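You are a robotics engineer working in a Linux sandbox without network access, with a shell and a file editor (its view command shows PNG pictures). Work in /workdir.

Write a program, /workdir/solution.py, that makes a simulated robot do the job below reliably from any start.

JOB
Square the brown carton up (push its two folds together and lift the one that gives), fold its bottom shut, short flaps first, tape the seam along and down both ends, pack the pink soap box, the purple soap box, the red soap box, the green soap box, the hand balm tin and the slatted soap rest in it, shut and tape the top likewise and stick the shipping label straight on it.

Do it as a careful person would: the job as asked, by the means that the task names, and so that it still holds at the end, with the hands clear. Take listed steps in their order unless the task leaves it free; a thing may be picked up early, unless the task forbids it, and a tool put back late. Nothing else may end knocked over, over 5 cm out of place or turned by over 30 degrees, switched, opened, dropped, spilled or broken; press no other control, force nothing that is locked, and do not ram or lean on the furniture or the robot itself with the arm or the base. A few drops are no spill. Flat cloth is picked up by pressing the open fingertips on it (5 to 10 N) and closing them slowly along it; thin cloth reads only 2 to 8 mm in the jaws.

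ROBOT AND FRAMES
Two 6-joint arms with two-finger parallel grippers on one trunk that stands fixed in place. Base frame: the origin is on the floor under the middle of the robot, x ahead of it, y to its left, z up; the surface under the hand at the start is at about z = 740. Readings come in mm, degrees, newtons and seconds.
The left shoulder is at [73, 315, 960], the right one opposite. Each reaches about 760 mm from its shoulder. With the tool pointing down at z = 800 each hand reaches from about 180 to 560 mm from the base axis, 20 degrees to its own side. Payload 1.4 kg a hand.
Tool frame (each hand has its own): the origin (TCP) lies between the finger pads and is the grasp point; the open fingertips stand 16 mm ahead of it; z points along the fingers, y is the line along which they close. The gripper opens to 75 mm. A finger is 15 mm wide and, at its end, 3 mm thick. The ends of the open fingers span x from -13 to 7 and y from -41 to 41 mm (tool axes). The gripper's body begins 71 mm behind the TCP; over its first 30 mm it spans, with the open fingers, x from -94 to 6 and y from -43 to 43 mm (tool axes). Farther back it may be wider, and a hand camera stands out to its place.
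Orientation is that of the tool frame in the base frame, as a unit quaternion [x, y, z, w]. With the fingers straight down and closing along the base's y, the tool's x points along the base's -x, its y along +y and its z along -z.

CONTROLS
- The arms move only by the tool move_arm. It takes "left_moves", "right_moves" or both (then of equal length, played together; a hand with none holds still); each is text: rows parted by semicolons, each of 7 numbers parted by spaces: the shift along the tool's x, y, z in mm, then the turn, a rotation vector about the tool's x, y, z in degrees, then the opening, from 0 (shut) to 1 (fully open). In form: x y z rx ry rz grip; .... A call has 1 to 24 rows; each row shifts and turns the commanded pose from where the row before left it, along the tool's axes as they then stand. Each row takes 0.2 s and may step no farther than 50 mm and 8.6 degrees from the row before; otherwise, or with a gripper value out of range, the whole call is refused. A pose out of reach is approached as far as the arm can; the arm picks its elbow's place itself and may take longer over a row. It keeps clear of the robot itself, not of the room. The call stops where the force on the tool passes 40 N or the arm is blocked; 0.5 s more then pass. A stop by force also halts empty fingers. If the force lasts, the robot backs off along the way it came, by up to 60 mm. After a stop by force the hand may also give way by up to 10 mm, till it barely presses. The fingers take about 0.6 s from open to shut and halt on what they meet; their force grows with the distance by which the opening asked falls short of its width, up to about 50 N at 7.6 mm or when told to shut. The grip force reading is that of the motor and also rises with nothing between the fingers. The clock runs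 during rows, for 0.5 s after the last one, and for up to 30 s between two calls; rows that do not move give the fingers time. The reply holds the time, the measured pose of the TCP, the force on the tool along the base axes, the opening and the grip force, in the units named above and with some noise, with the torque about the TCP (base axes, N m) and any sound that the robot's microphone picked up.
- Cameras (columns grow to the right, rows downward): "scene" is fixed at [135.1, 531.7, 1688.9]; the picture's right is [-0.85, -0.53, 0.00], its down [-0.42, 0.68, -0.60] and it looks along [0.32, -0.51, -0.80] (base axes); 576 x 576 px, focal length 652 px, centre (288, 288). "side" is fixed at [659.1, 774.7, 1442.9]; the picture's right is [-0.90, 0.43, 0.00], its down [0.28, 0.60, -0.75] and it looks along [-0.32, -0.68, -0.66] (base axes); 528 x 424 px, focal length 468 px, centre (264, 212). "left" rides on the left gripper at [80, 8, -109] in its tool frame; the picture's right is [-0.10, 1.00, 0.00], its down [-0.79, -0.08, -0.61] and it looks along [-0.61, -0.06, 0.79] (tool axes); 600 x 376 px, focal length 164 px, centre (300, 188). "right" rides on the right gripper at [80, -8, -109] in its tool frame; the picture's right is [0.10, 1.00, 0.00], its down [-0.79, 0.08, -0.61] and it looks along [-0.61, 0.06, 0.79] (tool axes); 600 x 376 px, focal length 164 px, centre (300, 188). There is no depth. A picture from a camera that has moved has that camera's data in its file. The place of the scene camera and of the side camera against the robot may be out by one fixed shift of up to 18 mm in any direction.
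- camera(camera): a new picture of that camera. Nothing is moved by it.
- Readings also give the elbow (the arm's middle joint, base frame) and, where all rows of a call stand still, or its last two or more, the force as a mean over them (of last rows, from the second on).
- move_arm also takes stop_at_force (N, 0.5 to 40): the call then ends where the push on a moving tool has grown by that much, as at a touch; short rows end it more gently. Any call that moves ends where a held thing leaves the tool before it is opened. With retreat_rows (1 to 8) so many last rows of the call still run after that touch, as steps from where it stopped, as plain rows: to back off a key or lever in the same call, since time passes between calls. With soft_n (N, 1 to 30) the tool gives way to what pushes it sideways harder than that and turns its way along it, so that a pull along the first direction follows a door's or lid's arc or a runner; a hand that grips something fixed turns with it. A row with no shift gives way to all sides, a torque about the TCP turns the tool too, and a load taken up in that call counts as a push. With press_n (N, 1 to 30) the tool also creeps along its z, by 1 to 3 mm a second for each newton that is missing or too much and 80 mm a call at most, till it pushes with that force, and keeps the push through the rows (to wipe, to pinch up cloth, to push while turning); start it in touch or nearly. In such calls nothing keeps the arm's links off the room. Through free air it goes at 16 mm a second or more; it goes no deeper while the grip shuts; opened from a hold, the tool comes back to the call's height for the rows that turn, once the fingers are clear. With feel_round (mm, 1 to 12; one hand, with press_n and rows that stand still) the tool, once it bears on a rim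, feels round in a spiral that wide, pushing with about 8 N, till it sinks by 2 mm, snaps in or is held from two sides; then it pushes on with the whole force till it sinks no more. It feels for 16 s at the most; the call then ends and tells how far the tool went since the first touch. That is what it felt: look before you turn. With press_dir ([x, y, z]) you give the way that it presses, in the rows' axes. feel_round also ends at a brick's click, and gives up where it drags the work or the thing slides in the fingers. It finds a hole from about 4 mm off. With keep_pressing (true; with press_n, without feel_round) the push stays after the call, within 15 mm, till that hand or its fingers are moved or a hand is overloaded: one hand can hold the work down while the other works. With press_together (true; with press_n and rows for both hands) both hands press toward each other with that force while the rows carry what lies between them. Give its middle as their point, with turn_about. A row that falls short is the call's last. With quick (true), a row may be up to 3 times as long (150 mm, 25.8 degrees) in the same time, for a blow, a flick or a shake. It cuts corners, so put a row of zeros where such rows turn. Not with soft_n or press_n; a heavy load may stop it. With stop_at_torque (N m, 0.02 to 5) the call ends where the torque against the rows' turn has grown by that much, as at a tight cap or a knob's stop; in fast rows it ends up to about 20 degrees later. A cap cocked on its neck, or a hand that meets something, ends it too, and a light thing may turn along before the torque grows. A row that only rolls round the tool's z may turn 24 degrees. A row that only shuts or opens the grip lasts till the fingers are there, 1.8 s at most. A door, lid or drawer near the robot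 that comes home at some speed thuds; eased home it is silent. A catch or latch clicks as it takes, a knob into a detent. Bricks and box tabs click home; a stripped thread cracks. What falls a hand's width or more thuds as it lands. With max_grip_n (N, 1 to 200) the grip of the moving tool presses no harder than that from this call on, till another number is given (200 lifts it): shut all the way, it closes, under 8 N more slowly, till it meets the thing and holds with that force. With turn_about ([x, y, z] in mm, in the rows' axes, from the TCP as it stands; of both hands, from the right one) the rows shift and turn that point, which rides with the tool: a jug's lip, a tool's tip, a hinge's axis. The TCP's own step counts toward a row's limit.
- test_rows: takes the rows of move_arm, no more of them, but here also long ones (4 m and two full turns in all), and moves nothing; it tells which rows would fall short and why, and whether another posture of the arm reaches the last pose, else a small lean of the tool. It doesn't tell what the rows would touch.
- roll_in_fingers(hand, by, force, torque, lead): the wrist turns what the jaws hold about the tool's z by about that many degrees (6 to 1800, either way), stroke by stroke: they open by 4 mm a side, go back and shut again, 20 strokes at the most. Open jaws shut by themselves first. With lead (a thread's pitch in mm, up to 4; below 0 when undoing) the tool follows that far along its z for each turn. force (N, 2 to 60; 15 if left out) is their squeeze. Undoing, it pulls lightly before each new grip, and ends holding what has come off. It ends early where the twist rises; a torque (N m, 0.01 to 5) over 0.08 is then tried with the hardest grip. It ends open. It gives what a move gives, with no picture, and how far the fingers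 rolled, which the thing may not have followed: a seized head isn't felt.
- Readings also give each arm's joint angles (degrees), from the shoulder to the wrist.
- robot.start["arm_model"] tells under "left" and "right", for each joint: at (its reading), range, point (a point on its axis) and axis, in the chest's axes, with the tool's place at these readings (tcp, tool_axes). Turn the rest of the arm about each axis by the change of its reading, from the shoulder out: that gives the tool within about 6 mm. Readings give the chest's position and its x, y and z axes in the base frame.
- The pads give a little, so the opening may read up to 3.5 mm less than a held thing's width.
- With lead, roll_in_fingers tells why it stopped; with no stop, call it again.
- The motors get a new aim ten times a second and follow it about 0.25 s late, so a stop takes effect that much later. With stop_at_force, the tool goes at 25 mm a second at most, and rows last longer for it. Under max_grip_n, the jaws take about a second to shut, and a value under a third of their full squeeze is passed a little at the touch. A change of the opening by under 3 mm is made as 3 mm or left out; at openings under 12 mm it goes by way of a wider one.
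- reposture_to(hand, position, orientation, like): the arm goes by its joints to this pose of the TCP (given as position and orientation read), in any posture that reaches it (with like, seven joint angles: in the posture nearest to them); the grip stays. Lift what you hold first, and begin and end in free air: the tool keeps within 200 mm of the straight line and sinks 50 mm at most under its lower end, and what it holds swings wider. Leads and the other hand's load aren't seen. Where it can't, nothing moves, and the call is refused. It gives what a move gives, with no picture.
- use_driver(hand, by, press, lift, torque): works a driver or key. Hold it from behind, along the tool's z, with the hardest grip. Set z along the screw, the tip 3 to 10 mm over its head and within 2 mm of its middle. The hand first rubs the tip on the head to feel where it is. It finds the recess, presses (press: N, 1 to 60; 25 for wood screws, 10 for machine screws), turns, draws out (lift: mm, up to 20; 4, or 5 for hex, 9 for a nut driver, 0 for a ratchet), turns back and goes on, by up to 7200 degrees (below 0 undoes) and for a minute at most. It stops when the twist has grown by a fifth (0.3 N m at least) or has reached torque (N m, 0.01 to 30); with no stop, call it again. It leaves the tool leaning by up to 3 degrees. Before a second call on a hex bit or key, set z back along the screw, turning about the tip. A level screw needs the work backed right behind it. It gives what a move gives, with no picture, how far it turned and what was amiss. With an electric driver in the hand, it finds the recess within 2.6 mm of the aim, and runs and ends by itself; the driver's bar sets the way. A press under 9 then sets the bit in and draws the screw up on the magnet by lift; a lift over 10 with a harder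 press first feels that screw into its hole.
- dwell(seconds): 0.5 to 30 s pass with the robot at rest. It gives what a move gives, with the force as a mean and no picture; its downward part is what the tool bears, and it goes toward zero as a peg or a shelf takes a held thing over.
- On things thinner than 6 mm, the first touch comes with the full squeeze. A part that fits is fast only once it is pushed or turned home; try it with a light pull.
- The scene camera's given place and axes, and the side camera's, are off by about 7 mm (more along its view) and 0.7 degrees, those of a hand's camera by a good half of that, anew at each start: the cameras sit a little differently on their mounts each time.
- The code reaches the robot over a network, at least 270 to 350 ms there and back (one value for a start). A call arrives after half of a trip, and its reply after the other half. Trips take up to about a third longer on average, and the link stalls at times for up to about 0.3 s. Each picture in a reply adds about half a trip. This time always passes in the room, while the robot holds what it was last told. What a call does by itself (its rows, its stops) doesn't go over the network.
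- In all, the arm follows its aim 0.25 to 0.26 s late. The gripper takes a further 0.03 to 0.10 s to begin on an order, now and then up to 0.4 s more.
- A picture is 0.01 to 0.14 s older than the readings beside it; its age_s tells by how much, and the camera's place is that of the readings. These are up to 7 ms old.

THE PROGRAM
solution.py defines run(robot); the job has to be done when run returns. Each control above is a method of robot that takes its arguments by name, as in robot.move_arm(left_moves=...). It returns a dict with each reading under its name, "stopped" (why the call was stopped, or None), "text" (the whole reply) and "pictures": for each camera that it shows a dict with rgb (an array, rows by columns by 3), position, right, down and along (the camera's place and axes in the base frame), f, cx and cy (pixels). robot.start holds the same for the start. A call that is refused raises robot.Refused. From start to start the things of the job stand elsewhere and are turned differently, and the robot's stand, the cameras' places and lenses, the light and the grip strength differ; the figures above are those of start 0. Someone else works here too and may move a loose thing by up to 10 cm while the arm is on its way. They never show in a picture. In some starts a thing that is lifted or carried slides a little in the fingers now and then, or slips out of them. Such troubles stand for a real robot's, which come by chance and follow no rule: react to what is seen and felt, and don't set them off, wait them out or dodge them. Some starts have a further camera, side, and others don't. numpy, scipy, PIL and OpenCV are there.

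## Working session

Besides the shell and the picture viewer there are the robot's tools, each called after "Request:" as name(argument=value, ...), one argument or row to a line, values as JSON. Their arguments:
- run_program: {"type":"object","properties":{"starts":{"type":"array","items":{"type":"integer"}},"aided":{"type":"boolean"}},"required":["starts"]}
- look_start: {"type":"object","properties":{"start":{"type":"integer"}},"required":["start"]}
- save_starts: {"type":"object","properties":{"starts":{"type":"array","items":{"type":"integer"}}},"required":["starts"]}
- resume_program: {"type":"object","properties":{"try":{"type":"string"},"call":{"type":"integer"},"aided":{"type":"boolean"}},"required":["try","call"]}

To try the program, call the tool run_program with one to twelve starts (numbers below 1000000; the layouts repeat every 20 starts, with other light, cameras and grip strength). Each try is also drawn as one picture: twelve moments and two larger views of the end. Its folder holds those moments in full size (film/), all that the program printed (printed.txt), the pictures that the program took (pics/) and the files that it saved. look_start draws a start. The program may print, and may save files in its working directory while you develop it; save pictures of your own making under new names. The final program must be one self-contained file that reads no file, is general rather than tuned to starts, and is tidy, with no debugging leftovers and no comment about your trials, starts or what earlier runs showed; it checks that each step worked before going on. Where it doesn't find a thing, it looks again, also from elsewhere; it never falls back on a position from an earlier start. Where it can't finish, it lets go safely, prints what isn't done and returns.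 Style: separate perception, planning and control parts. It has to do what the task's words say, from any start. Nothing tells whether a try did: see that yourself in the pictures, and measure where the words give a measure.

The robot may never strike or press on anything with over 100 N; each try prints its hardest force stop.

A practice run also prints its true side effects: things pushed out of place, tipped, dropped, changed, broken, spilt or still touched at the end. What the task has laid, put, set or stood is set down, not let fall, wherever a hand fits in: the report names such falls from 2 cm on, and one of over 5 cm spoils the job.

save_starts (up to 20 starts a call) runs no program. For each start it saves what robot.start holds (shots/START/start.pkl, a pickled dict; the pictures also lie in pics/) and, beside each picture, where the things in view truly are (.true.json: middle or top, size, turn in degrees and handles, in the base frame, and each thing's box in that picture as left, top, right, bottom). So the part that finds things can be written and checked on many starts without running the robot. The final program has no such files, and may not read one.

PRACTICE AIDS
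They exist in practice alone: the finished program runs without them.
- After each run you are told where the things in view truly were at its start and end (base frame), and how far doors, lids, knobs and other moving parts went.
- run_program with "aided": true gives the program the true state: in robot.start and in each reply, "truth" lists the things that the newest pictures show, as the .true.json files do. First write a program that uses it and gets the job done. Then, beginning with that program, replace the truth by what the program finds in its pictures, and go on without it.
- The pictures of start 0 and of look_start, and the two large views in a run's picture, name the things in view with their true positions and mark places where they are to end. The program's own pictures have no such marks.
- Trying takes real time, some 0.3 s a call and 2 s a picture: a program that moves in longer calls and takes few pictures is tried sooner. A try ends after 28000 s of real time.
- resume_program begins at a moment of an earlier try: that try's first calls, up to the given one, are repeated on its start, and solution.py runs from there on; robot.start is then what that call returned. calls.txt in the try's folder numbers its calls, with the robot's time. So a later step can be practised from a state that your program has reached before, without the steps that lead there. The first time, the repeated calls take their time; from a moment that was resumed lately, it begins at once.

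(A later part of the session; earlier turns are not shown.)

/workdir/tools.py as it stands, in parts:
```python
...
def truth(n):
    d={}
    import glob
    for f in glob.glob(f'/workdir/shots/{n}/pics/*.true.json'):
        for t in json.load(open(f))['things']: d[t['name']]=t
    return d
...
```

```bash
cd /workdir && cat dev.py && cat exp.py && cat tools.py && cat lg && ls runs
```

```text
import numpy as np, pickle, time
from scipy.spatial.transform import Rotation as Rot, Slerp
np.set_printoptions(precision=1,suppress=True,linewidth=200)
def unit(v): v=np.array(v,float); return v/np.linalg.norm(v)
def rot(axis,deg): return Rot.from_rotvec(unit(axis)*np.radians(deg)).as_matrix()
def frame(z,y=None,x=None):
    z=unit(z)
    if y is not None:
        y=unit(np.array(y,float)-z*np.dot(y,z)); x=np.cross(y,z)
    else:
        x=unit(np.array(x,float)-z*np.dot(x,z)); y=np.cross(z,x)
    return np.c_[x,y,z]
DOWN=frame([0,0,-1],[0,1,0])
X,Y,Z=np.eye(3)
import numpy as np
from scipy.spatial.transform import Rotation as Rot
class Kin:
    def __init__(s, model, chest=(0,0,960)):
        idx=[0,1,3,4,5,6]
        s.at=np.array(model['at'])[idx]; s.rng=np.array(model['range'])[idx]
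        s.pt=np.array(model['point'])[idx]+chest; s.ax=np.array(model['axis'])[idx]
        s.ax/=np.linalg.norm(s.ax,axis=1)[:,None]
        s.tcp=np.array(model['tcp'])+chest; s.R=np.array(model['tool_axes']).T
        u,_,v=np.linalg.svd(s.R); s.R=u@v
    def fk(s,q,full=False):
        R=np.eye(3); t=np.zeros(3); P=[];A=[]
        for i in range(6):
            p=R@s.pt[i]+t; a=R@s.ax[i]; P.append(p);A.append(a)
            Q=Rot.from_rotvec(a*np.radians(q[i]-s.at[i])).as_matrix()
            R=Q@R; t=Q@(t-p)+p
        if full: return R@s.tcp+t,R@s.R,np.array(P),np.array(A)
        return R@s.tcp+t,R@s.R
    def ik(s,p,R,q0=None,it=60):
        q=np.array(s.at if q0 is None else q0,float)
        for k in range(it):
            pp,RR,P,A=s.fk(q,True)
            e=np.r_[p-pp,200*Rot.from_matrix(R@RR.T).as_rotvec()]
            if np.linalg.norm(e)<0.05: break
            J=np.r_[np.cross(A,pp-P).T,200*A.T]
            dq=np.degrees(np.linalg.solve(J.T@J+20*np.eye(6),J.T@e))
            m=np.abs(dq).max()
            if m>20: dq*=20/m
            q=np.clip(q+dq,s.rng[:,0],s.rng[:,1])
        return q,np.linalg.norm(e)

LOG=None
def log(*a):
    global LOG
    if LOG is None: LOG=open('log.txt','w')
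    print(*a,file=LOG,flush=True)
class Bot:
    def __init__(s,robot):
        s.r=robot; s.last=robot.start; s.cmd={}; s.grip={}; s.n=0
        for h in('left','right'):
            s.cmd[h]=s.pose(h); s.grip[h]=min(1,s.last[h+'_gripper_width']/75)
    def pose(s,h): return np.array(s.last[h+'_position'],float),Rot.from_quat(s.last[h+'_orientation']).as_matrix()
    def force(s,h): return np.array(s.last[h+'_ft_force'])
    def show(s,tag='',hs=('left','right')):
        for h in hs:
            p,R=s.pose(h); pc,Rc=s.cmd[h]
            log(f"[{s.n}] {tag} {h[0]} t={s.last['time_s']} p={p} err={p-pc} rerr={np.degrees(Rot.from_matrix(R@Rc.T).as_rotvec())} F={s.force(h)} w={s.last[h+'_gripper_width']} q={np.array(s.last[h+'_joint angles'])[[0,1,3,4,5,6]]}", (s.last['stopped'] or '')[:60])
    def path(s,left=None,right=None,step=40,astep=8,verbose=True,**kw):
        """left/right: lists of (p,R,grip) waypoints of equal length"""
        W={h:w for h,w in(('left',left),('right',right)) if w}
        n=len(next(iter(W.values())))
        cur={h:(s.cmd[h][0],s.cmd[h][1],s.grip[h]) for h in W}
        seq={h:[] for h in W}
        for i in range(n):
            k=1; tg={}
            for h in W:
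                w=list(W[h][i])+[None]*3
                p=cur[h][0] if w[0] is None else np.array(w[0],float); R=cur[h][1] if w[1] is None else w[1]; g=cur[h][2] if w[2] is None else w[2]
                tg[h]=(p,R,g)
                k=max(k,int(np.ceil(np.linalg.norm(p-cur[h][0])/step-1e-6)),int(np.ceil(np.degrees(Rot.from_matrix(cur[h][1].T@R).magnitude())/astep-1e-6)))
            for h in W:
                p0,R0,g0=cur[h]; p,R,g=tg[h]; rv=Rot.from_matrix(R0.T@R).as_rotvec()
                for j in range(1,k+1): seq[h].append((p0+(p-p0)*j/k,R0@Rot.from_rotvec(rv*j/k).as_matrix(),g))
                cur[h]=tg[h]
        N=len(next(iter(seq.values())))
        for a in range(0,N,24):
            args={}
            for h in W:
                p0,R0=s.cmd[h]; rows=[]
                for p,R,g in seq[h][a:a+24]:
                    d=R0.T@(p-p0); rv=np.degrees(Rot.from_matrix(R0.T@R).as_rotvec())
                    rows.append(' '.join(f'{v:.3f}' for v in (*d,*rv,g))); p0,R0=p,R
                args[h+'_moves']=';'.join(rows); s.cmd[h]=(p0,R0); s.grip[h]=g
            s.last=s.r.move_arm(**args,**kw); s.n+=1; s.record()
            if verbose: s.show('',list(W))
            extra=[l for l in s.last['text'].split('\n') if not l.startswith(('time_s','left_','right_','chest','left joints','right joints','stopped in'))]
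            if extra: log('   TEXT',extra)
            if s.last['stopped']:
                for h in W: s.cmd[h]=s.pose(h)
                return False
        return True
    def go(s,h,p=None,R=None,g=None,**kw): return s.path(**{h:[(p,R,g)]},**kw)
    def look(s,c,name=None):
        r=s.r.camera(camera=c); s.n+=1
        pic=r['pictures'][c]
        s.truth={t['name']:t for t in r.get('truth',[])}
        if name: pickle.dump(dict(r,state={k:v for k,v in s.last.items() if k not in('pictures','truth')}),open(name+'.pkl','wb'))
        return pic
    def dwell(s,t): s.last=s.r.dwell(seconds=t); s.n+=1; s.show('dwell')

    def carton(s,tag=''):
        T=s.truth
        log('   carton',tag,{''.join(w[0] for w in k[13:].split()).upper() or 'pose':(round(v['now']) if 'now' in v else (v.get('centre'),v.get('yaw'),v.get('tilt'))) for k,v in T.items() if 'carton' in k and 'inside' not in k})

    def see(s,name=None,c='scene'):
        s.look(c,name); s.carton(name or '')

    def record(s):
        with open('rec.pkl','ab') as f: pickle.dump(dict(n=s.n,cmd=dict(s.cmd),**{k:v for k,v in s.last.items() if k not in('pictures','truth','text')}),f)
    def q(s,h): return np.array(s.last[h+'_joint angles'])[[0,1,3,4,5,6]]
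    def kin(s,h):
        if not hasattr(s,'K'): s.K={}
        if h not in s.K: s.K[h]=Kin(MODEL[h])
        return s.K[h]
    def loaded(s,h,p,R,F,at=None,M=(0,0,0)):
        """pose to command so that the tool rests at p,R while it exerts F (N) at point at"""
        K=s.kin(h); q,e=K.ik(p,R,s.q(h)); p0,R0,P,A=K.fk(q,True)
        if e>1: log('IK fail',h,p,e,q)
        at=p if at is None else at
        tau=np.cross(A,at-P)@np.array(F,float)/1000+A@np.array(M,float)
        p1,R1=K.fk(q+np.degrees(tau/KP))
        return p+p1-p0,R1@R0.T@R
KP=np.array([80,80,80,17,17,17.])
MODEL={'left': {'at': [-48.53, 2.8, 0.0, 104.59, 72.3, 90.4, -48.39], 'range': [[-148.0, 173.0], [-88.0, 118.0], [0.0, 0.0], [2.0, 175.0], [-88.0, 88.0], [2.0, 178.0], [-118.0, 118.0]], 'point': [[60.0, 300.0, -40.9], [73.3, 315.0, 0.0], [73.3, 315.0, 0.0], [81.8, 324.6, 263.7], [248.5, 513.3, 247.7], [274.9, 543.2, 173.9], [248.7, 513.9, 138.4]], 'axis': [[0.0, 0.0, -1.0], [-0.7492, 0.6623, 0.0], [0.0, 0.0, 0.0], [-0.7492, 0.6623, 0.0], [-0.7492, 0.6623, 0.0], [0.6623, 0.7492, 0.0054], [0.0016, -0.0087, 1.0]], 'slides': [False, False, False, False, False, False, False], 'tcp': [204.5, 514.9, 7.5], 'tool_axes': [[-1.0, -0.0025, 0.0016], [-0.0024, 1.0, 0.0087], [-0.0016, 0.0087, -1.0]]}, 'right': {'at': [46.73, 22.44, 0.0, 80.44, 77.43, 90.27, 46.54], 'range': [[-148.0, 173.0], [-88.0, 118.0], [0.0, 0.0], [2.0, 175.0], [-88.0, 88.0], [2.0, 178.0], [-118.0, 118.0]], 'point': [[60.0, -300.0, -40.9], [73.7, -285.4, 0.0], [73.7, -285.4, 0.0], [142.8, -212.0, 244.0], [315.7, -28.4, 247.9], [342.5, 0.0, 173.6], [315.4, -29.0, 138.6]], 'axis': [[0.0, 0.0, 1.0], [-0.7281, 0.6855, 0.0], [0.0, 0.0, 0.0], [-0.7281, 0.6855, 0.0], [-0.7281, 0.6855, 0.0], [-0.6855, -0.7281, 0.0055], [-0.0003, -0.0073, -1.0]], 'slides':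 [False, False, False, False, False, False, False], 'tcp': [271.4, -30.1, 7.6], 'tool_axes': [[-1.0, -0.0033, 0.0003], [-0.0033, 1.0, -0.0073], [-0.0003, -0.0073, -1.0]]}}
def run(robot):
    b=Bot(robot)
    yaw=2; c=np.array([388,60,740.]); Q=rot(Z,yaw)
    P=lambda x,y,z: c+Q@np.array([x,y,z],float)
    Rl=Q@rot(X,-15)@DOWN; Rr=Q@rot(X,15)@DOWN
    L=lambda y,z,R=Rl:(P(0,y,z)-16*R[:,2],R,0)
    def LF(h,y,z,R,F): return (*b.loaded(h,L(y,z,R)[0],R,Q@np.array(F),P(0,y,z)),0)
    b.path(left=[L(120,100),L(120,15)],right=[L(-280,100,Rr),L(-280,15,Rr)])
    b.go('left',*L(120,-10),stop_at_force=4); zl=(b.pose('left')[0]+16*Rl[:,2])[2]-740
    b.go('right',*L(-280,-10,Rr),stop_at_force=4); zr=(b.pose('right')[0]+16*Rr[:,2])[2]-740
    b.path(left=[L(120,zl+2)],right=[L(-280,zr+2,Rr)])
    def tips(): log('   tips',[Q.T@(b.pose(h)[0]+16*b.pose(h)[1][:,2]-c)-[0,0,z] for h,z in(('left',zl),('right',zr))],b.force('left'),b.force('right'))
    b.path(left=[L(101,zl+2)],right=[L(-285,zr+2,Rr)]); tips()
    Rl=Q@rot(X,-30)@DOWN; Rr=Q@rot(X,25)@DOWN
    hl,hr=2.5,8.5
    b.path(left=[L(105,zl+hl,Rl),L(101,zl+hl,Rl)],right=[L(-280,zr+hr,Rr),L(-276,zr+hr,Rr)]); tips()
    for F,dz in ((8,0),(15,0),(15,10),(22,15),(22,30)):
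        b.path(left=[LF('left',102-F*.25,zl+hl,Rl,[0,-F,0])],right=[LF('right',-274+F*.2,zr+hr+dz,Rr,[0,F,F*dz/380])],step=8,verbose=False); tips(); b.see()
    for phi,F in ((20,10),(30,4),(45,2),(60,2),(75,2),(90,2)):
        f=np.radians(phi); sh=40*(1-np.cos(f))
        Rl=Q@rot(X,-30-15*phi/90)@DOWN; Rr=Q@rot(X,25)@DOWN
        b.path(left=[LF('left',101-sh,zl+hl+1,Rl,[0,-F,0])],right=[LF('right',-115-sh-157*np.cos(f),zr+2+157*np.sin(f),Rr,[0,F,0])],step=10,verbose=False); tips()
        b.see(f's{phi}')
    b.dwell(2)
    for y in (-180,-230):
        b.go('right',*L(y,150,Rr),step=10); tips(); b.see(f'r{y}')
    b.go('right',*L(-260,200,Rr),step=20)
    for i in range(2):
        b.dwell(3); b.see(f'e{i}')
import pickle, json, numpy as np, cv2
from PIL import Image
def load(n): return pickle.load(open(f'/workdir/shots/{n}/start.pkl','rb'))
def truth(n):
    d={}
    import glob
    for f in glob.glob(f'/workdir/shots/{n}/pics/*.true.json'):
        for t in json.load(open(f))['things']: d[t['name']]=t
    return d
def crop(img,box,s,out=None):
    if isinstance(img,str): img=np.array(Image.open(img).convert('RGB'))
    c=img[box[1]:box[3],box[0]:box[2]]
    c=cv2.resize(c,None,fx=s,fy=s,interpolation=cv2.INTER_CUBIC)
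    if out: Image.fromarray(c).save(out)
    return c
def grid(imgs,cols,out=None):
    h=max(i.shape[0] for i in imgs); w=max(i.shape[1] for i in imgs)
    rows=(len(imgs)+cols-1)//cols
    G=np.zeros((rows*h,cols*w,3),np.uint8)
    for k,i in enumerate(imgs):
        G[(k//cols)*h:(k//cols)*h+i.shape[0],(k%cols)*w:(k%cols)*w+i.shape[1]]=i
    if out: Image.fromarray(G).save(out)
    return G
def pk(run,name):
    import glob
    d=glob.glob(f'/workdir/runs/{int(run):03d}_*')[0]
    return pickle.load(open(f'{d}/{name}.pkl','rb'))
def pic(run,name): return next(iter(pk(run,name)['pictures'].values()))
def sheet(run,names,cols=3,s=1,out='/workdir/tmp/a.png',box=None):
    ims=[]
    for n in names:
        im=pic(run,n)['rgb']
        if box: im=im[box[1]:box[3],box[0]:box[2]]
        im=cv2.resize(im,None,fx=s,fy=s,interpolation=cv2.INTER_CUBIC).copy()
        cv2.putText(im,str(n),(5,18),0,0.6,(255,255,0),2); ims.append(im)
    grid(ims,cols,out)
#!/bin/bash
d=$(ls -d /workdir/runs/* | tail -1); [ -n "$1" ] && d=$(ls -d /workdir/runs/$(printf %03d $1)_*)
echo $d; sed 's/ q=[^]]*]//; s/  */ /g' $d/log.txt | cut -c1-240
002_start3
003_start3
004_start3
005_start3
006_start3
007_start3
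008_start3
009_start3
010_start3
011_start3
012_start3
```

```bash
cd /workdir && cat tmp/iks.py && cat kin.py && ls shots/3 shots/3/pics && cat shots/3/pics/*scene*.true.json
```

```text
import sys; sys.path.insert(0,'/workdir')
exec(open('/workdir/dev.py').read())
K=Kin(MODEL['right'])
def aik(p,R,sgn=1):
    # analytic IK, right arm
    w=p-166*R[:,2]-44*R[:,0]   # on j6 axis
    d=w[:2]-[60,-300]; a=np.arctan2(d[1],d[0]); r=np.hypot(*d)-20; z=w[2]-960
    Rl=rot(Z,-np.degrees(a))@R
    t=Rl[:,2]; dl=np.arcsin(np.clip(t[1],-1,1)); pitch=np.arctan2(-t[2],t[0])
    r5=r-74*np.cos(pitch); z5=z+74*np.sin(pitch)
    L1,L2=264,np.hypot(245,60); D=np.hypot(r5,z5)
    if D>L1+L2-3: return None
    al=np.arctan2(z5,r5)+np.arccos((L1*L1+D*D-L2*L2)/(2*L1*D))
    e=np.array([np.cos(al),np.sin(al)])*L1; f=np.arctan2(z5-e[1],r5-e[0])-np.arctan2(60,245)
    j2=90-np.degrees(al); j4=90-j2-np.degrees(f); j5=np.degrees(pitch+f)
    R0=rot(Y,np.degrees(pitch))@rot(Z,np.degrees(dl))@np.array([[0,0,1],[0,1,0],[-1,0,0.]])
    M=R0.T@Rl; j7=np.degrees(np.arctan2(M[1,0],M[0,0]))
    return np.array([np.degrees(a),j2,j4,j5,90-np.degrees(dl),j7])
if __name__=='__main__':
  for q in ([10,20,90,30,60,40],[-20,-10,120,-30,120,-100]):
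    print(aik(*K.fk(q)))
  def marg(q): return -99 if q is None else np.min(np.r_[q-K.rng[:,0],K.rng[:,1]-q])
  for flip in (0,1):
   for gam in (-20,0,20,35,50):
    best=[]
    Rg=rot(Y,-gam)@rot(Z,180*flip)@DOWN  # tool in gun frame
    for cx,cy in ((330,-30),(380,-30),(430,-30)):
     for yaw in range(0,360,15):
      t=rot(Z,yaw)@X # travel
      m=99
      for top in (845,925):
       for s,dz,lean in ((-125,-45,10),(-125,14,5),(0,14,-5),(125,14,-10),(125,-45,-20),(125,-45,10)):
        gx=-Z*np.cos(np.radians(lean))+t*np.sin(np.radians(lean)); gz=np.cross(gx,-t); gz/=np.linalg.norm(gz); G=np.c_[gx,np.cross(gz,gx),gz]
        p=np.array([cx,cy,top+dz])+t*s-G@[200,-32,0]
        m=min(m,marg(aik(p,G@Rg)))
      best.append((round(m),cx,yaw))
    print(flip,gam,sorted(best)[::-1][:9])
import numpy as np
from scipy.spatial.transform import Rotation as Rot
class Kin:
    def __init__(s, model, chest=(0,0,960)):
        idx=[0,1,3,4,5,6]
        s.at=np.array(model['at'])[idx]; s.rng=np.array(model['range'])[idx]
        s.pt=np.array(model['point'])[idx]+chest; s.ax=np.array(model['axis'])[idx]
        s.ax/=np.linalg.norm(s.ax,axis=1)[:,None]
        s.tcp=np.array(model['tcp'])+chest; s.R=np.array(model['tool_axes']).T
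        u,_,v=np.linalg.svd(s.R); s.R=u@v
    def fk(s,q,full=False):
        R=np.eye(3); t=np.zeros(3); P=[];A=[]
        for i in range(6):
            p=R@s.pt[i]+t; a=R@s.ax[i]; P.append(p);A.append(a)
            Q=Rot.from_rotvec(a*np.radians(q[i]-s.at[i])).as_matrix()
            R=Q@R; t=Q@(t-p)+p
        if full: return R@s.tcp+t,R@s.R,np.array(P),np.array(A)
        return R@s.tcp+t,R@s.R
    def ik(s,p,R,q0=None,it=60):
        q=np.array(s.at if q0 is None else q0,float)
        for k in range(it):
            pp,RR,P,A=s.fk(q,True)
            e=np.r_[p-pp,200*Rot.from_matrix(R@RR.T).as_rotvec()]
            if np.linalg.norm(e)<0.05: break
            J=np.r_[np.cross(A,pp-P).T,200*A.T]
            dq=np.degrees(np.linalg.solve(J.T@J+20*np.eye(6),J.T@e))
            m=np.abs(dq).max()
            if m>20: dq*=20/m
            q=np.clip(q+dq,s.rng[:,0],s.rng[:,1])
        return q,np.linalg.norm(e)
shots/3:
pics
start.pkl

shots/3/pics:
000_left.json
000_left.png
000_left.true.json
000_right.json
000_right.png
000_right.true.json
000_scene.json
000_scene.png
000_scene.true.json
000_side.json
000_side.png
000_side.true.json
{"time_s": 0.0, "things": [{"name": "pink soap box", "centre": [342.0, 325.0, 766.0], "size": [54.0, 82.0, 31.0], "yaw": -79.0, "tilt": 0, "foot_top_z": [751.0, 782.0], "box": [279, 141, 317, 171]}, {"name": "brown carton inside", "top": [344.0, 58.0, 823.0], "size": [208.0, 148.0], "yaw": -88.0}, {"name": "purple soap box", "centre": [355.0, 236.0, 766.0], "size": [54.0, 82.0, 31.0], "yaw": -81.0, "tilt": 0, "foot_top_z": [751.0, 782.0], "box": [269, 167, 309, 200]}, {"name": "red soap box", "centre": [454.0, 340.0, 766.0], "size": [54.0, 82.0, 31.0], "yaw": -83.0, "tilt": 0, "foot_top_z": [751.0, 782.0], "box": [325, 149, 365, 181]}, {"name":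 "green soap box", "centre": [467.0, 251.0, 766.0], "size": [54.0, 82.0, 31.0], "yaw": -85.0, "tilt": 0, "foot_top_z": [751.0, 782.0], "box": [316, 176, 358, 210]}, {"name": "hand balm tin", "centre": [553.0, 356.0, 763.0], "size": [49.0, 49.0, 24.0], "yaw": -82.0, "tilt": 0, "foot_top_z": [751.0, 775.0], "box": [376, 162, 398, 184]}, {"name": "slatted soap rest", "centre": [581.0, 267.0, 760.0], "size": [90.0, 52.0, 19.0], "yaw": 8.0, "tilt": 0, "foot_top_z": [751.0, 770.0], "box": [366, 189, 410, 219]}, {"name": "shipping label", "centre": [521.0, -464.0, 826.0], "size": [76.0, 114.0, 0.0], "yaw": -95.0, "tilt": 0, "foot_top_z": [825.0, 827.0], "box": [172, 473, 264, 559]}, {"name": "brown carton back bottom flap", "centre": [302.0, -103.0, 751.0], "handles": [[271.0, -140.0, 751.0]], "moves": "turns", "axis": [0.03, -1.0, 0.0], "pivot": [343.0, -102.0, 751.0], "now": 0.0, "shut_open": [90.0, 0.0], "box": [160, 251, 241, 349]}, {"name": "brown carton back wall", "centre": [394.0, -100.0, 751.0], "moves": "turns", "axis": [-1.0, -0.03, 0.0], "pivot": [397.0, -210.0, 749.0], "now": 178.0, "shut_open": [90.0, 0.0], "box": [197, 261, 288, 369]}, {"name": "brown carton front bottom flap", "centre": [297.0, 57.0, 742.0], "handles": [[264.0, 92.0, 742.0]], "moves": "turns", "axis": [-0.03, 1.0, 0.0], "pivot": [338.0, 58.0, 742.0], "now": 0.0, "shut_open": [90.0, 0.0], "box": [209, 200, 243, 262]}, {"name": "brown carton left bottom flap", "centre": [300.0, 87.0, 748.0], "handles": [[269.0, 60.0, 749.0]], "moves": "turns", "axis": [0.03, -1.0, 0.03], "pivot": [341.0, 88.0, 748.0], "now": 0.0, "shut_open": [90.0, 0.0], "box": [209, 199, 270, 261]}, {"name": "brown carton right wall", "centre": [395.0, -130.0, 745.0], "moves": "turns", "axis": [-1.0, -0.03, 0.0], "pivot": [392.0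, -50.0, 743.0], "now": 2.0, "shut_open": [90.0, 0.0], "box": [199, 352, 245, 369]}, {"name": "order board", "centre": [460.0, 296.0, 745.0], "size": [170.0, 330.0, 11.0], "yaw": -82.0, "tilt": 0, "foot_top_z": [740.0, 751.0], "box": [263, 146, 415, 227]}, {"name": "brown carton left wall", "centre": [388.0, 90.0, 748.0], "moves": "turns", "axis": [-1.0, -0.03, 0.0], "pivot": [390.0, 10.0, 749.0], "now": 2.0, "shut_open": [90.0, 0.0], "box": [244, 208, 310, 274]}, {"name": "brown carton back top flap", "centre": [485.0, -97.0, 751.0], "handles": [[517.0, -96.0, 751.0]], "moves": "turns", "axis": [-0.03, 1.0, 0.0], "pivot": [444.0, -98.0, 751.0], "now": 0.0, "shut_open": [90.0, 0.0], "box": [248, 276, 324, 381]}]}
```

View /workdir/start0/pics/000_scene.png

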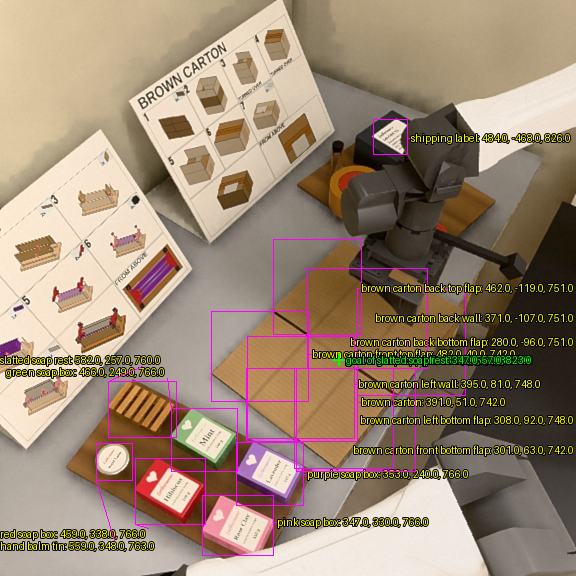

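```bash
cd /workdir && ls runs/012_start3 runs/012_start3/film && cat runs/012_start3/calls.txt | cut -c1-150 | tail -40 && python3 -c "
from tools import *
T=truth(3)
for k,v in T.items(): print(k,{a:b for a,b in v.items() if a not in('name','box')})
"
```

```text
runs/012_start3:
calls.txt
e0.pkl
e1.pkl
film
film.png
log.txt
pics
printed.txt
r-180.pkl
r-230.pkl
rec.pkl
s20.pkl
s30.pkl
s45.pkl
s60.pkl
s75.pkl
s90.pkl
solution.py

runs/012_start3/film:
00_0s.png
01_12s.png
02_12s.png
03_16s.png
04_20s.png
05_24s.png
06_27s.png
07_31s.png
08_38s.png
09_46s.png
10_47s.png
11_51s.png
1 2.7 s move_arm
2 4.7 s move_arm
3 6.6 s move_arm
4 7.6 s move_arm
5 8.8 s move_arm
6 10.3 s move_arm
7 11.9 s move_arm
8 12.3 s camera
9 13.9 s move_arm
10 14.3 s camera
11 15.7 s move_arm
12 16.1 s camera
13 18.1 s move_arm
14 18.4 s camera
15 20.0 s move_arm
16 20.4 s camera
17 22.2 s move_arm
18 22.6 s camera
19 24.2 s move_arm
20 24.5 s camera
21 26.4 s move_arm
22 26.7 s camera
23 28.6 s move_arm
24 28.9 s camera
25 30.7 s move_arm
26 31.1 s camera
27 33.1 s move_arm
28 33.4 s camera
29 36.4 s dwell
30 38.1 s move_arm
31 38.4 s camera
32 40.4 s move_arm
33 40.7 s camera
34 42.4 s move_arm
35 46.2 s dwell
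36 46.6 s camera
37 50.6 s dwell
38 51.0 s camera
pink soap box {'centre': [342.0, 325.0, 766.0], 'size': [54.0, 82.0, 31.0], 'yaw': -79.0, 'tilt': 0, 'foot_top_z': [751.0, 782.0]}
brown carton inside {'top': [344.0, 58.0, 823.0], 'size': [208.0, 148.0], 'yaw': -88.0}
purple soap box {'centre': [355.0, 236.0, 766.0], 'size': [54.0, 82.0, 31.0], 'yaw': -81.0, 'tilt': 0, 'foot_top_z': [751.0, 782.0]}
red soap box {'centre': [454.0, 340.0, 766.0], 'size': [54.0, 82.0, 31.0], 'yaw': -83.0, 'tilt': 0, 'foot_top_z': [751.0, 782.0]}
green soap box {'centre': [467.0, 251.0, 766.0], 'size': [54.0, 82.0, 31.0], 'yaw': -85.0, 'tilt': 0, 'foot_top_z': [751.0, 782.0]}
hand balm tin {'centre': [553.0, 356.0, 763.0], 'size': [49.0, 49.0, 24.0], 'yaw': -82.0, 'tilt': 0, 'foot_top_z': [751.0, 775.0]}
slatted soap rest {'centre': [581.0, 267.0, 760.0], 'size': [90.0, 52.0, 19.0], 'yaw': 8.0, 'tilt': 0, 'foot_top_z': [751.0, 770.0]}
shipping label {'centre': [521.0, -464.0, 826.0], 'size': [76.0, 114.0, 0.0], 'yaw': -95.0, 'tilt': 0, 'foot_top_z': [825.0, 827.0]}
brown carton back bottom flap {'centre': [302.0, -103.0, 751.0], 'handles': [[271.0, -140.0, 751.0]], 'moves': 'turns', 'axis': [0.03, -1.0, 0.0], 'pivot': [343.0, -102.0, 751.0], 'now': 0.0, 'shut_open': [90.0, 0.0]}
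brown carton back wall {'centre': [394.0, -100.0, 751.0], 'moves': 'turns', 'axis': [-1.0, -0.03, 0.0], 'pivot': [397.0, -210.0, 749.0], 'now': 178.0, 'shut_open': [90.0, 0.0]}
brown carton front bottom flap {'centre': [297.0, 57.0, 742.0], 'handles': [[264.0, 92.0, 742.0]], 'moves': 'turns', 'axis': [-0.03, 1.0, 0.0], 'pivot': [338.0, 58.0, 742.0], 'now': 0.0, 'shut_open': [90.0, 0.0]}
brown carton left bottom flap {'centre': [300.0, 87.0, 748.0], 'handles': [[269.0, 60.0, 749.0]], 'moves': 'turns', 'axis': [0.03, -1.0, 0.03], 'pivot': [341.0, 88.0, 748.0], 'now': 0.0, 'shut_open': [90.0, 0.0]}
brown carton right wall {'centre': [395.0, -130.0, 745.0], 'moves': 'turns', 'axis': [-1.0, -0.03, 0.0], 'pivot': [392.0, -50.0, 743.0], 'now': 2.0, 'shut_open': [90.0, 0.0]}
order board {'centre': [460.0, 296.0, 745.0], 'size': [170.0, 330.0, 11.0], 'yaw': -82.0, 'tilt': 0, 'foot_top_z': [740.0, 751.0]}
brown carton left wall {'centre': [388.0, 90.0, 748.0], 'moves': 'turns', 'axis': [-1.0, -0.03, 0.0], 'pivot': [390.0, 10.0, 749.0], 'now': 2.0, 'shut_open': [90.0, 0.0]}
brown carton back top flap {'centre': [485.0, -97.0, 751.0], 'handles': [[517.0, -96.0, 751.0]], 'moves': 'turns', 'axis': [-0.03, 1.0, 0.0], 'pivot': [444.0, -98.0, 751.0], 'now': 0.0, 'shut_open': [90.0, 0.0]}
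```

View /workdir/runs/012_start3/film.png

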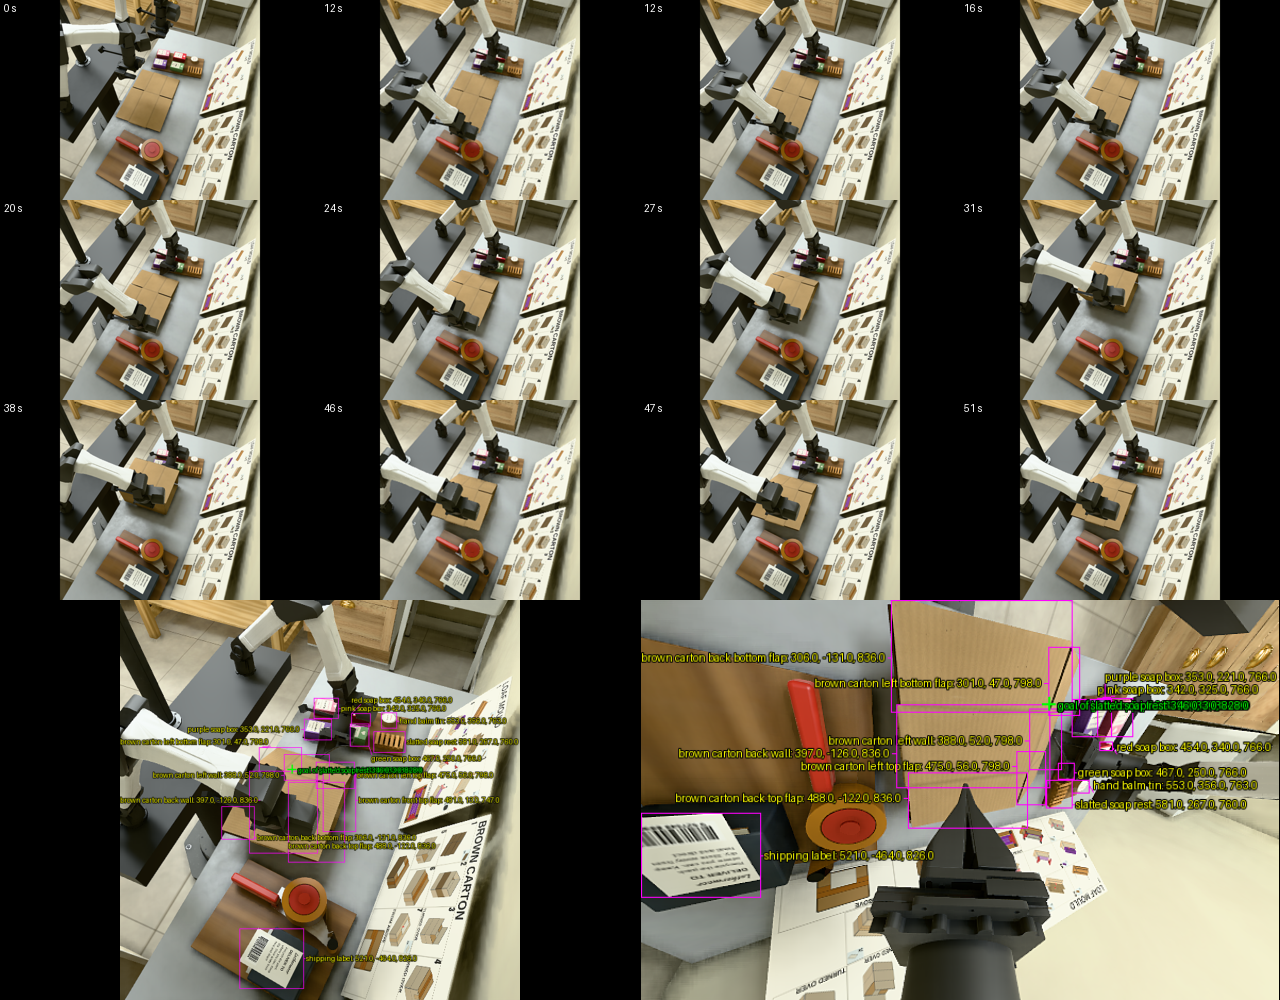

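```bash
cd /workdir && ./lg 12 | tail -50
```

```text
/workdir/runs/012_start3
[1] l t=2.7 p=[383.1 184.5 772.6] err=[-0.6 0.4 2.1] rerr=[ 0.1 -0.2 -0.2] F=[-0.1 0.8 1. ] w=0.0 
[1] r t=2.7 p=[ 400. -223.6 771.1] err=[2.1 0.4 0.6] rerr=[-0.3 0.2 0.1] F=[-2.3 -0.2 1.2] w=0.0 
[2] l t=4.7 p=[382.7 184.3 756.3] err=[-1. 0.2 10.8] rerr=[-0.2 0.1 -0.1] F=[ 1.7 -0.6 -0.7] w=0.0 stopped in row 1 (left hand): the force on the tool changed 
[3] r t=6.6 p=[ 400.2 -223.5 755.4] err=[2.3 0.5 9.9] rerr=[-0.3 0.3 0.1] F=[ 0.5 -0.9 0.3] w=0.0 stopped in row 1 (right hand): the force on the tool changed
[4] l t=7.6 p=[383. 184.3 757.4] err=[-0.7 0.2 -0.9] rerr=[-0.2 0.1 -0.1] F=[-0.3 -0.3 -1.1] w=0.0 
[4] r t=7.6 p=[ 397.3 -224. 756.3] err=[-0.6 -0. -1.1] rerr=[-0.2 -0.2 0.1] F=[ 2.6 -0.5 -1.4] w=0.0 
[5] l t=8.8 p=[384.7 166.7 758.8] err=[0.4 1.6 0.5] rerr=[-0.1 -0.1 -0.3] F=[-0.9 0.3 0.5] w=0.0 
[5] r t=8.8 p=[ 397.3 -228.6 756.1] err=[-0.8 0.4 -1.3] rerr=[-0.3 -0.2 0.1] F=[-0.5 0.4 0.2] w=0.0 
 tips [array([ 0.4, 102.6, 2.5]), array([ -0.7, -284.7, 0.7])] [-0.9 0.3 0.5] [-0.5 0.4 0.2]
[6] l t=10.3 p=[384.4 170.8 757.4] err=[0.2 1.9 0.2] rerr=[-0. -0.2 0.1] F=[-0.8 -0.4 0.8] w=0.0 
[6] r t=10.3 p=[ 397.2 -223.2 762.7] err=[-0.7 -0.6 -0.2] rerr=[-0.2 0. -0.1] F=[ 0.2 -0.1 0.5] w=0.0 
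 tips [array([ 0.3, 102.9, 2.7]), array([ -0.7, -276.6, 8.2])] [-0.8 -0.4 0.8] [ 0.2 -0.1 0.5]
 tips [array([-1.1, 98.3, 2.8]), array([ -2. , -272.6, 6.2])] [-2.3 12.3 4.7] [ 2.9 -11.3 4.4]
 carton {'LW': 2, 'BW': 178, 'LTF': 0, 'LBF': 0, 'BBF': 0, 'FTF': 0, 'BTF': 0}
 tips [array([-1.3, 95.5, 3.3]), array([ -2.7, -269.6, 5.5])] [ 0.8 22.4 7.5] [ 4.2 -21. 7.3]
 carton {'LW': 2, 'BW': 178, 'LTF': 0, 'LBF': 0, 'BBF': 0, 'FTF': 0, 'BTF': 0}
 tips [array([-1.5, 95.3, 3.2]), array([ -7.8, -270.4, 12.6])] [ 0.6 22. 5.9] [ 1.6 -18. -1.3]
 carton {'LW': 2, 'BW': 178, 'LTF': 0, 'LBF': 0, 'BBF': 0, 'FTF': 0, 'BTF': 0}
 tips [array([-2.4, 92.2, 2.9]), array([ -13. , -267.2, 19.4])] [-1.6 28.9 8.5] [ 2.1 -29.2 2.1]
 carton {'LW': 7, 'BW': 173, 'LTF': 0, 'LBF': 0, 'RBF': 0, 'BBF': 0, 'BTF': 0}
 tips [array([-2.2, 92.2, 2.8]), array([ -14.6, -265.2, 36.9])] [-0.3 29.9 7.4] [ 0.6 -25.9 2.5]
 carton {'LW': 13, 'BW': 167, 'LTF': 0, 'LBF': 0, 'RBF': 0, 'BBF': 0, 'BTF': 0}
 tips [array([-1.5, 96.6, 2.5]), array([ -11.2, -266.6, 51.1])] [-0.4 10.7 3.1] [ 0.6 -10.8 1.8]
 carton s20 {'LW': 18, 'BW': 162, 'LTF': 0, 'LBF': 0, 'RBF': 0, 'RTF': 0, 'BBF': 0}
 tips [array([-0.9, 98.1, 2.1]), array([ -5.5, -263.3, 76.1])] [-0.9 5.6 1.6] [ 2.4 -5.8 0.7]
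 carton s30 {'LW': 20, 'BW': 160, 'LTF': 0, 'LBF': 0, 'RBF': 0, 'RTF': 0, 'BBF': 0}
 tips [array([ 0.5, 91.5, 1.3]), array([ -2.2, -243.7, 109.5])] [ 0.8 4.9 -0.3] [ 0.6 -3.4 0.5]
 carton s45 {'LW': 42, 'BW': 138, 'LTF': 0, 'LBF': 0, 'RBF': 0, 'RTF': 0, 'BBF': 0, 'BTF': 0}
 tips [array([ 0.5, 87.6, 0.9]), array([ -2.5, -218. , 135.1])] [-0.8 9.6 6.7] [ 1. -3.5 -0.3]
 carton s60 {'LW': 55, 'LTF': 0, 'BW': 125, 'LBF': 0, 'RTF': 0, 'BBF': 0, 'BTF': 0, 'FTF': 0}
 tips [array([ 0.5, 77.2, 2.8]), array([ -4.4, -188.4, 155.1])] [-2.9 8.2 13.2] [ 0.9 -5.7 6.6]
 carton s75 {'LW': 72, 'LTF': 0, 'BW': 108, 'LBF': 0, 'RBF': 0, 'RTF': 0, 'BBF': 0, 'BTF': 0}
 tips [array([ 1.5, 67. , 6. ]), array([ -5.8, -150.2, 165.2])] [ 1.2 10.2 20.4] [-2. -2.7 5.8]
 carton s90 {'LW': 90, 'RW': 90, 'LTF': 0, 'LBF': 0, 'BW': 90, 'RBF': 0, 'RTF': 0, 'BBF': 0}
[29] dwell l t=36.4 p=[386.6 136.2 759.3] err=[1.4 8.3 1.3] rerr=[2.6 1.1 1.4] F=[ 0.9 9.1 18.8] w=0.0 
[29] dwell r t=36.4 p=[388.1 -96.9 919.7] err=[-5.1 -1.4 4.2] rerr=[ 0.2 1.2 -0. ] F=[-2.3 -2.6 5.7] w=0.0 
[30] r t=38.1 p=[ 388.8 -119.7 915.5] err=[-5.7 6.9 11. ] rerr=[ 3.2 1.7 -0.6] F=[-2.4 -3.3 13. ] w=0.0 
 tips [array([ 1.3, 64.8, 7. ]), array([ -5.8, -172. , 161.5])] [ 0.3 9.9 19.4] [-2.4 -3.3 13. ]
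 carton r-180 {'LW': 84, 'RW': 84, 'LTF': 0, 'LBF': 0, 'BW': 96, 'RBF': 0, 'RTF': 0, 'BBF': 0}
[32] r t=40.4 p=[ 396.7 -175.8 905.9] err=[0.4 0.8 1.4] rerr=[ 0.2 0.1 -0.1] F=[-1.3 -0.2 0.1] w=0.0 
 tips [array([-0.2, 60.5, 9.6]), array([ 0.5, -229.2, 151.5])] [ 1.5 6.1 15.5] [-1.3 -0.2 0.1]
 carton r-230 {'LW': 35, 'BW': 145, 'LTF': 0, 'RW': 35, 'BBF': 0, 'LBF': 0, 'BTF': 0, 'RBF': 0}
[34] r t=42.4 p=[ 397.7 -206.7 954.1] err=[ 0.4 -0.1 -0.4] rerr=[-0. 0.2 -0.1] F=[-1.1 0. -1.4] w=0.0 
[35] dwell l t=46.2 p=[385. 129.6 763.2] err=[-0.2 1.7 5.2] rerr=[0.1 1.5 1.1] F=[ 0.4 5.4 14.5] w=0.0 
[35] dwell r t=46.2 p=[ 398. -206.7 954.3] err=[ 0.7 -0.1 -0.2] rerr=[-0. 0. -0.1] F=[-0.3 -0.6 -0.7] w=0.0 
 carton e0 {'LW': 35, 'LTF': 0, 'LBF': 0, 'BW': 145, 'FTF': 0, 'FBF': 0, 'BBF': 0, 'BTF': 0}
[37] dwell l t=50.6 p=[385.1 128.5 763.6] err=[-0.1 0.6 5.6] rerr=[-0.1 1.5 0.9] F=[ 0.7 3.7 13.4] w=0.0 
[37] dwell r t=50.6 p=[ 398.1 -206.7 954.4] err=[ 0.8 -0.1 -0.1] rerr=[-0. 0. -0.1] F=[-0.3 0. -0.6] w=0.0 
 carton e1 {'LW': 35, 'LTF': 0, 'LBF': 0, 'BW': 145, 'FTF': 0, 'FBF': 0, 'BBF': 0, 'BTF': 0}
```

```bash
cd /workdir && for r in 2 3 4 5 6 7 8 9 10 11; do echo $r: $(ls runs/$(printf %03d $r)_*/*.pkl 2>/dev/null | xargs -n1 basename 2>/dev/null); done; ls tmp
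```

```text
2:
3: a1.pkl a2.pkl a3.pkl a4.pkl a5.pkl a7.pkl
4: a0.pkl a1.pkl a2.pkl a3.pkl a4.pkl a5.pkl a6.pkl a7.pkl a8.pkl a9.pkl
5: a0.pkl e0.pkl e1.pkl e2.pkl l0.pkl r0.pkl s10.pkl s20.pkl s30.pkl s45.pkl s60.pkl s75.pkl s90.pkl
6: e0.pkl e1.pkl s10.pkl s20.pkl s30.pkl s45.pkl s5.pkl s60.pkl s75.pkl s90.pkl
7: s10.pkl s15.pkl s20.pkl s3.pkl s30.pkl s6.pkl
8: d10.pkl d20.pkl d30.pkl d40.pkl d50.pkl d60.pkl l0.pkl l1.pkl r0.pkl r1.pkl s10.pkl s15.pkl s20.pkl s3.pkl s30.pkl s6.pkl
9: F10_16.pkl F10_8.pkl F15_16.pkl F20_16.pkl F25_16.pkl F25_40.pkl l1.pkl l2.pkl r1.pkl r2.pkl rec.pkl
10: F10_16.pkl F10_8.pkl F15_16.pkl F20_16.pkl F25_16.pkl F25_40.pkl l1.pkl l2.pkl r1.pkl r2.pkl rec.pkl
11: F15_0.pkl F22_0.pkl F22_15.pkl rec.pkl
a.png
g0.png
g1.png
g2.png
iks.py
```

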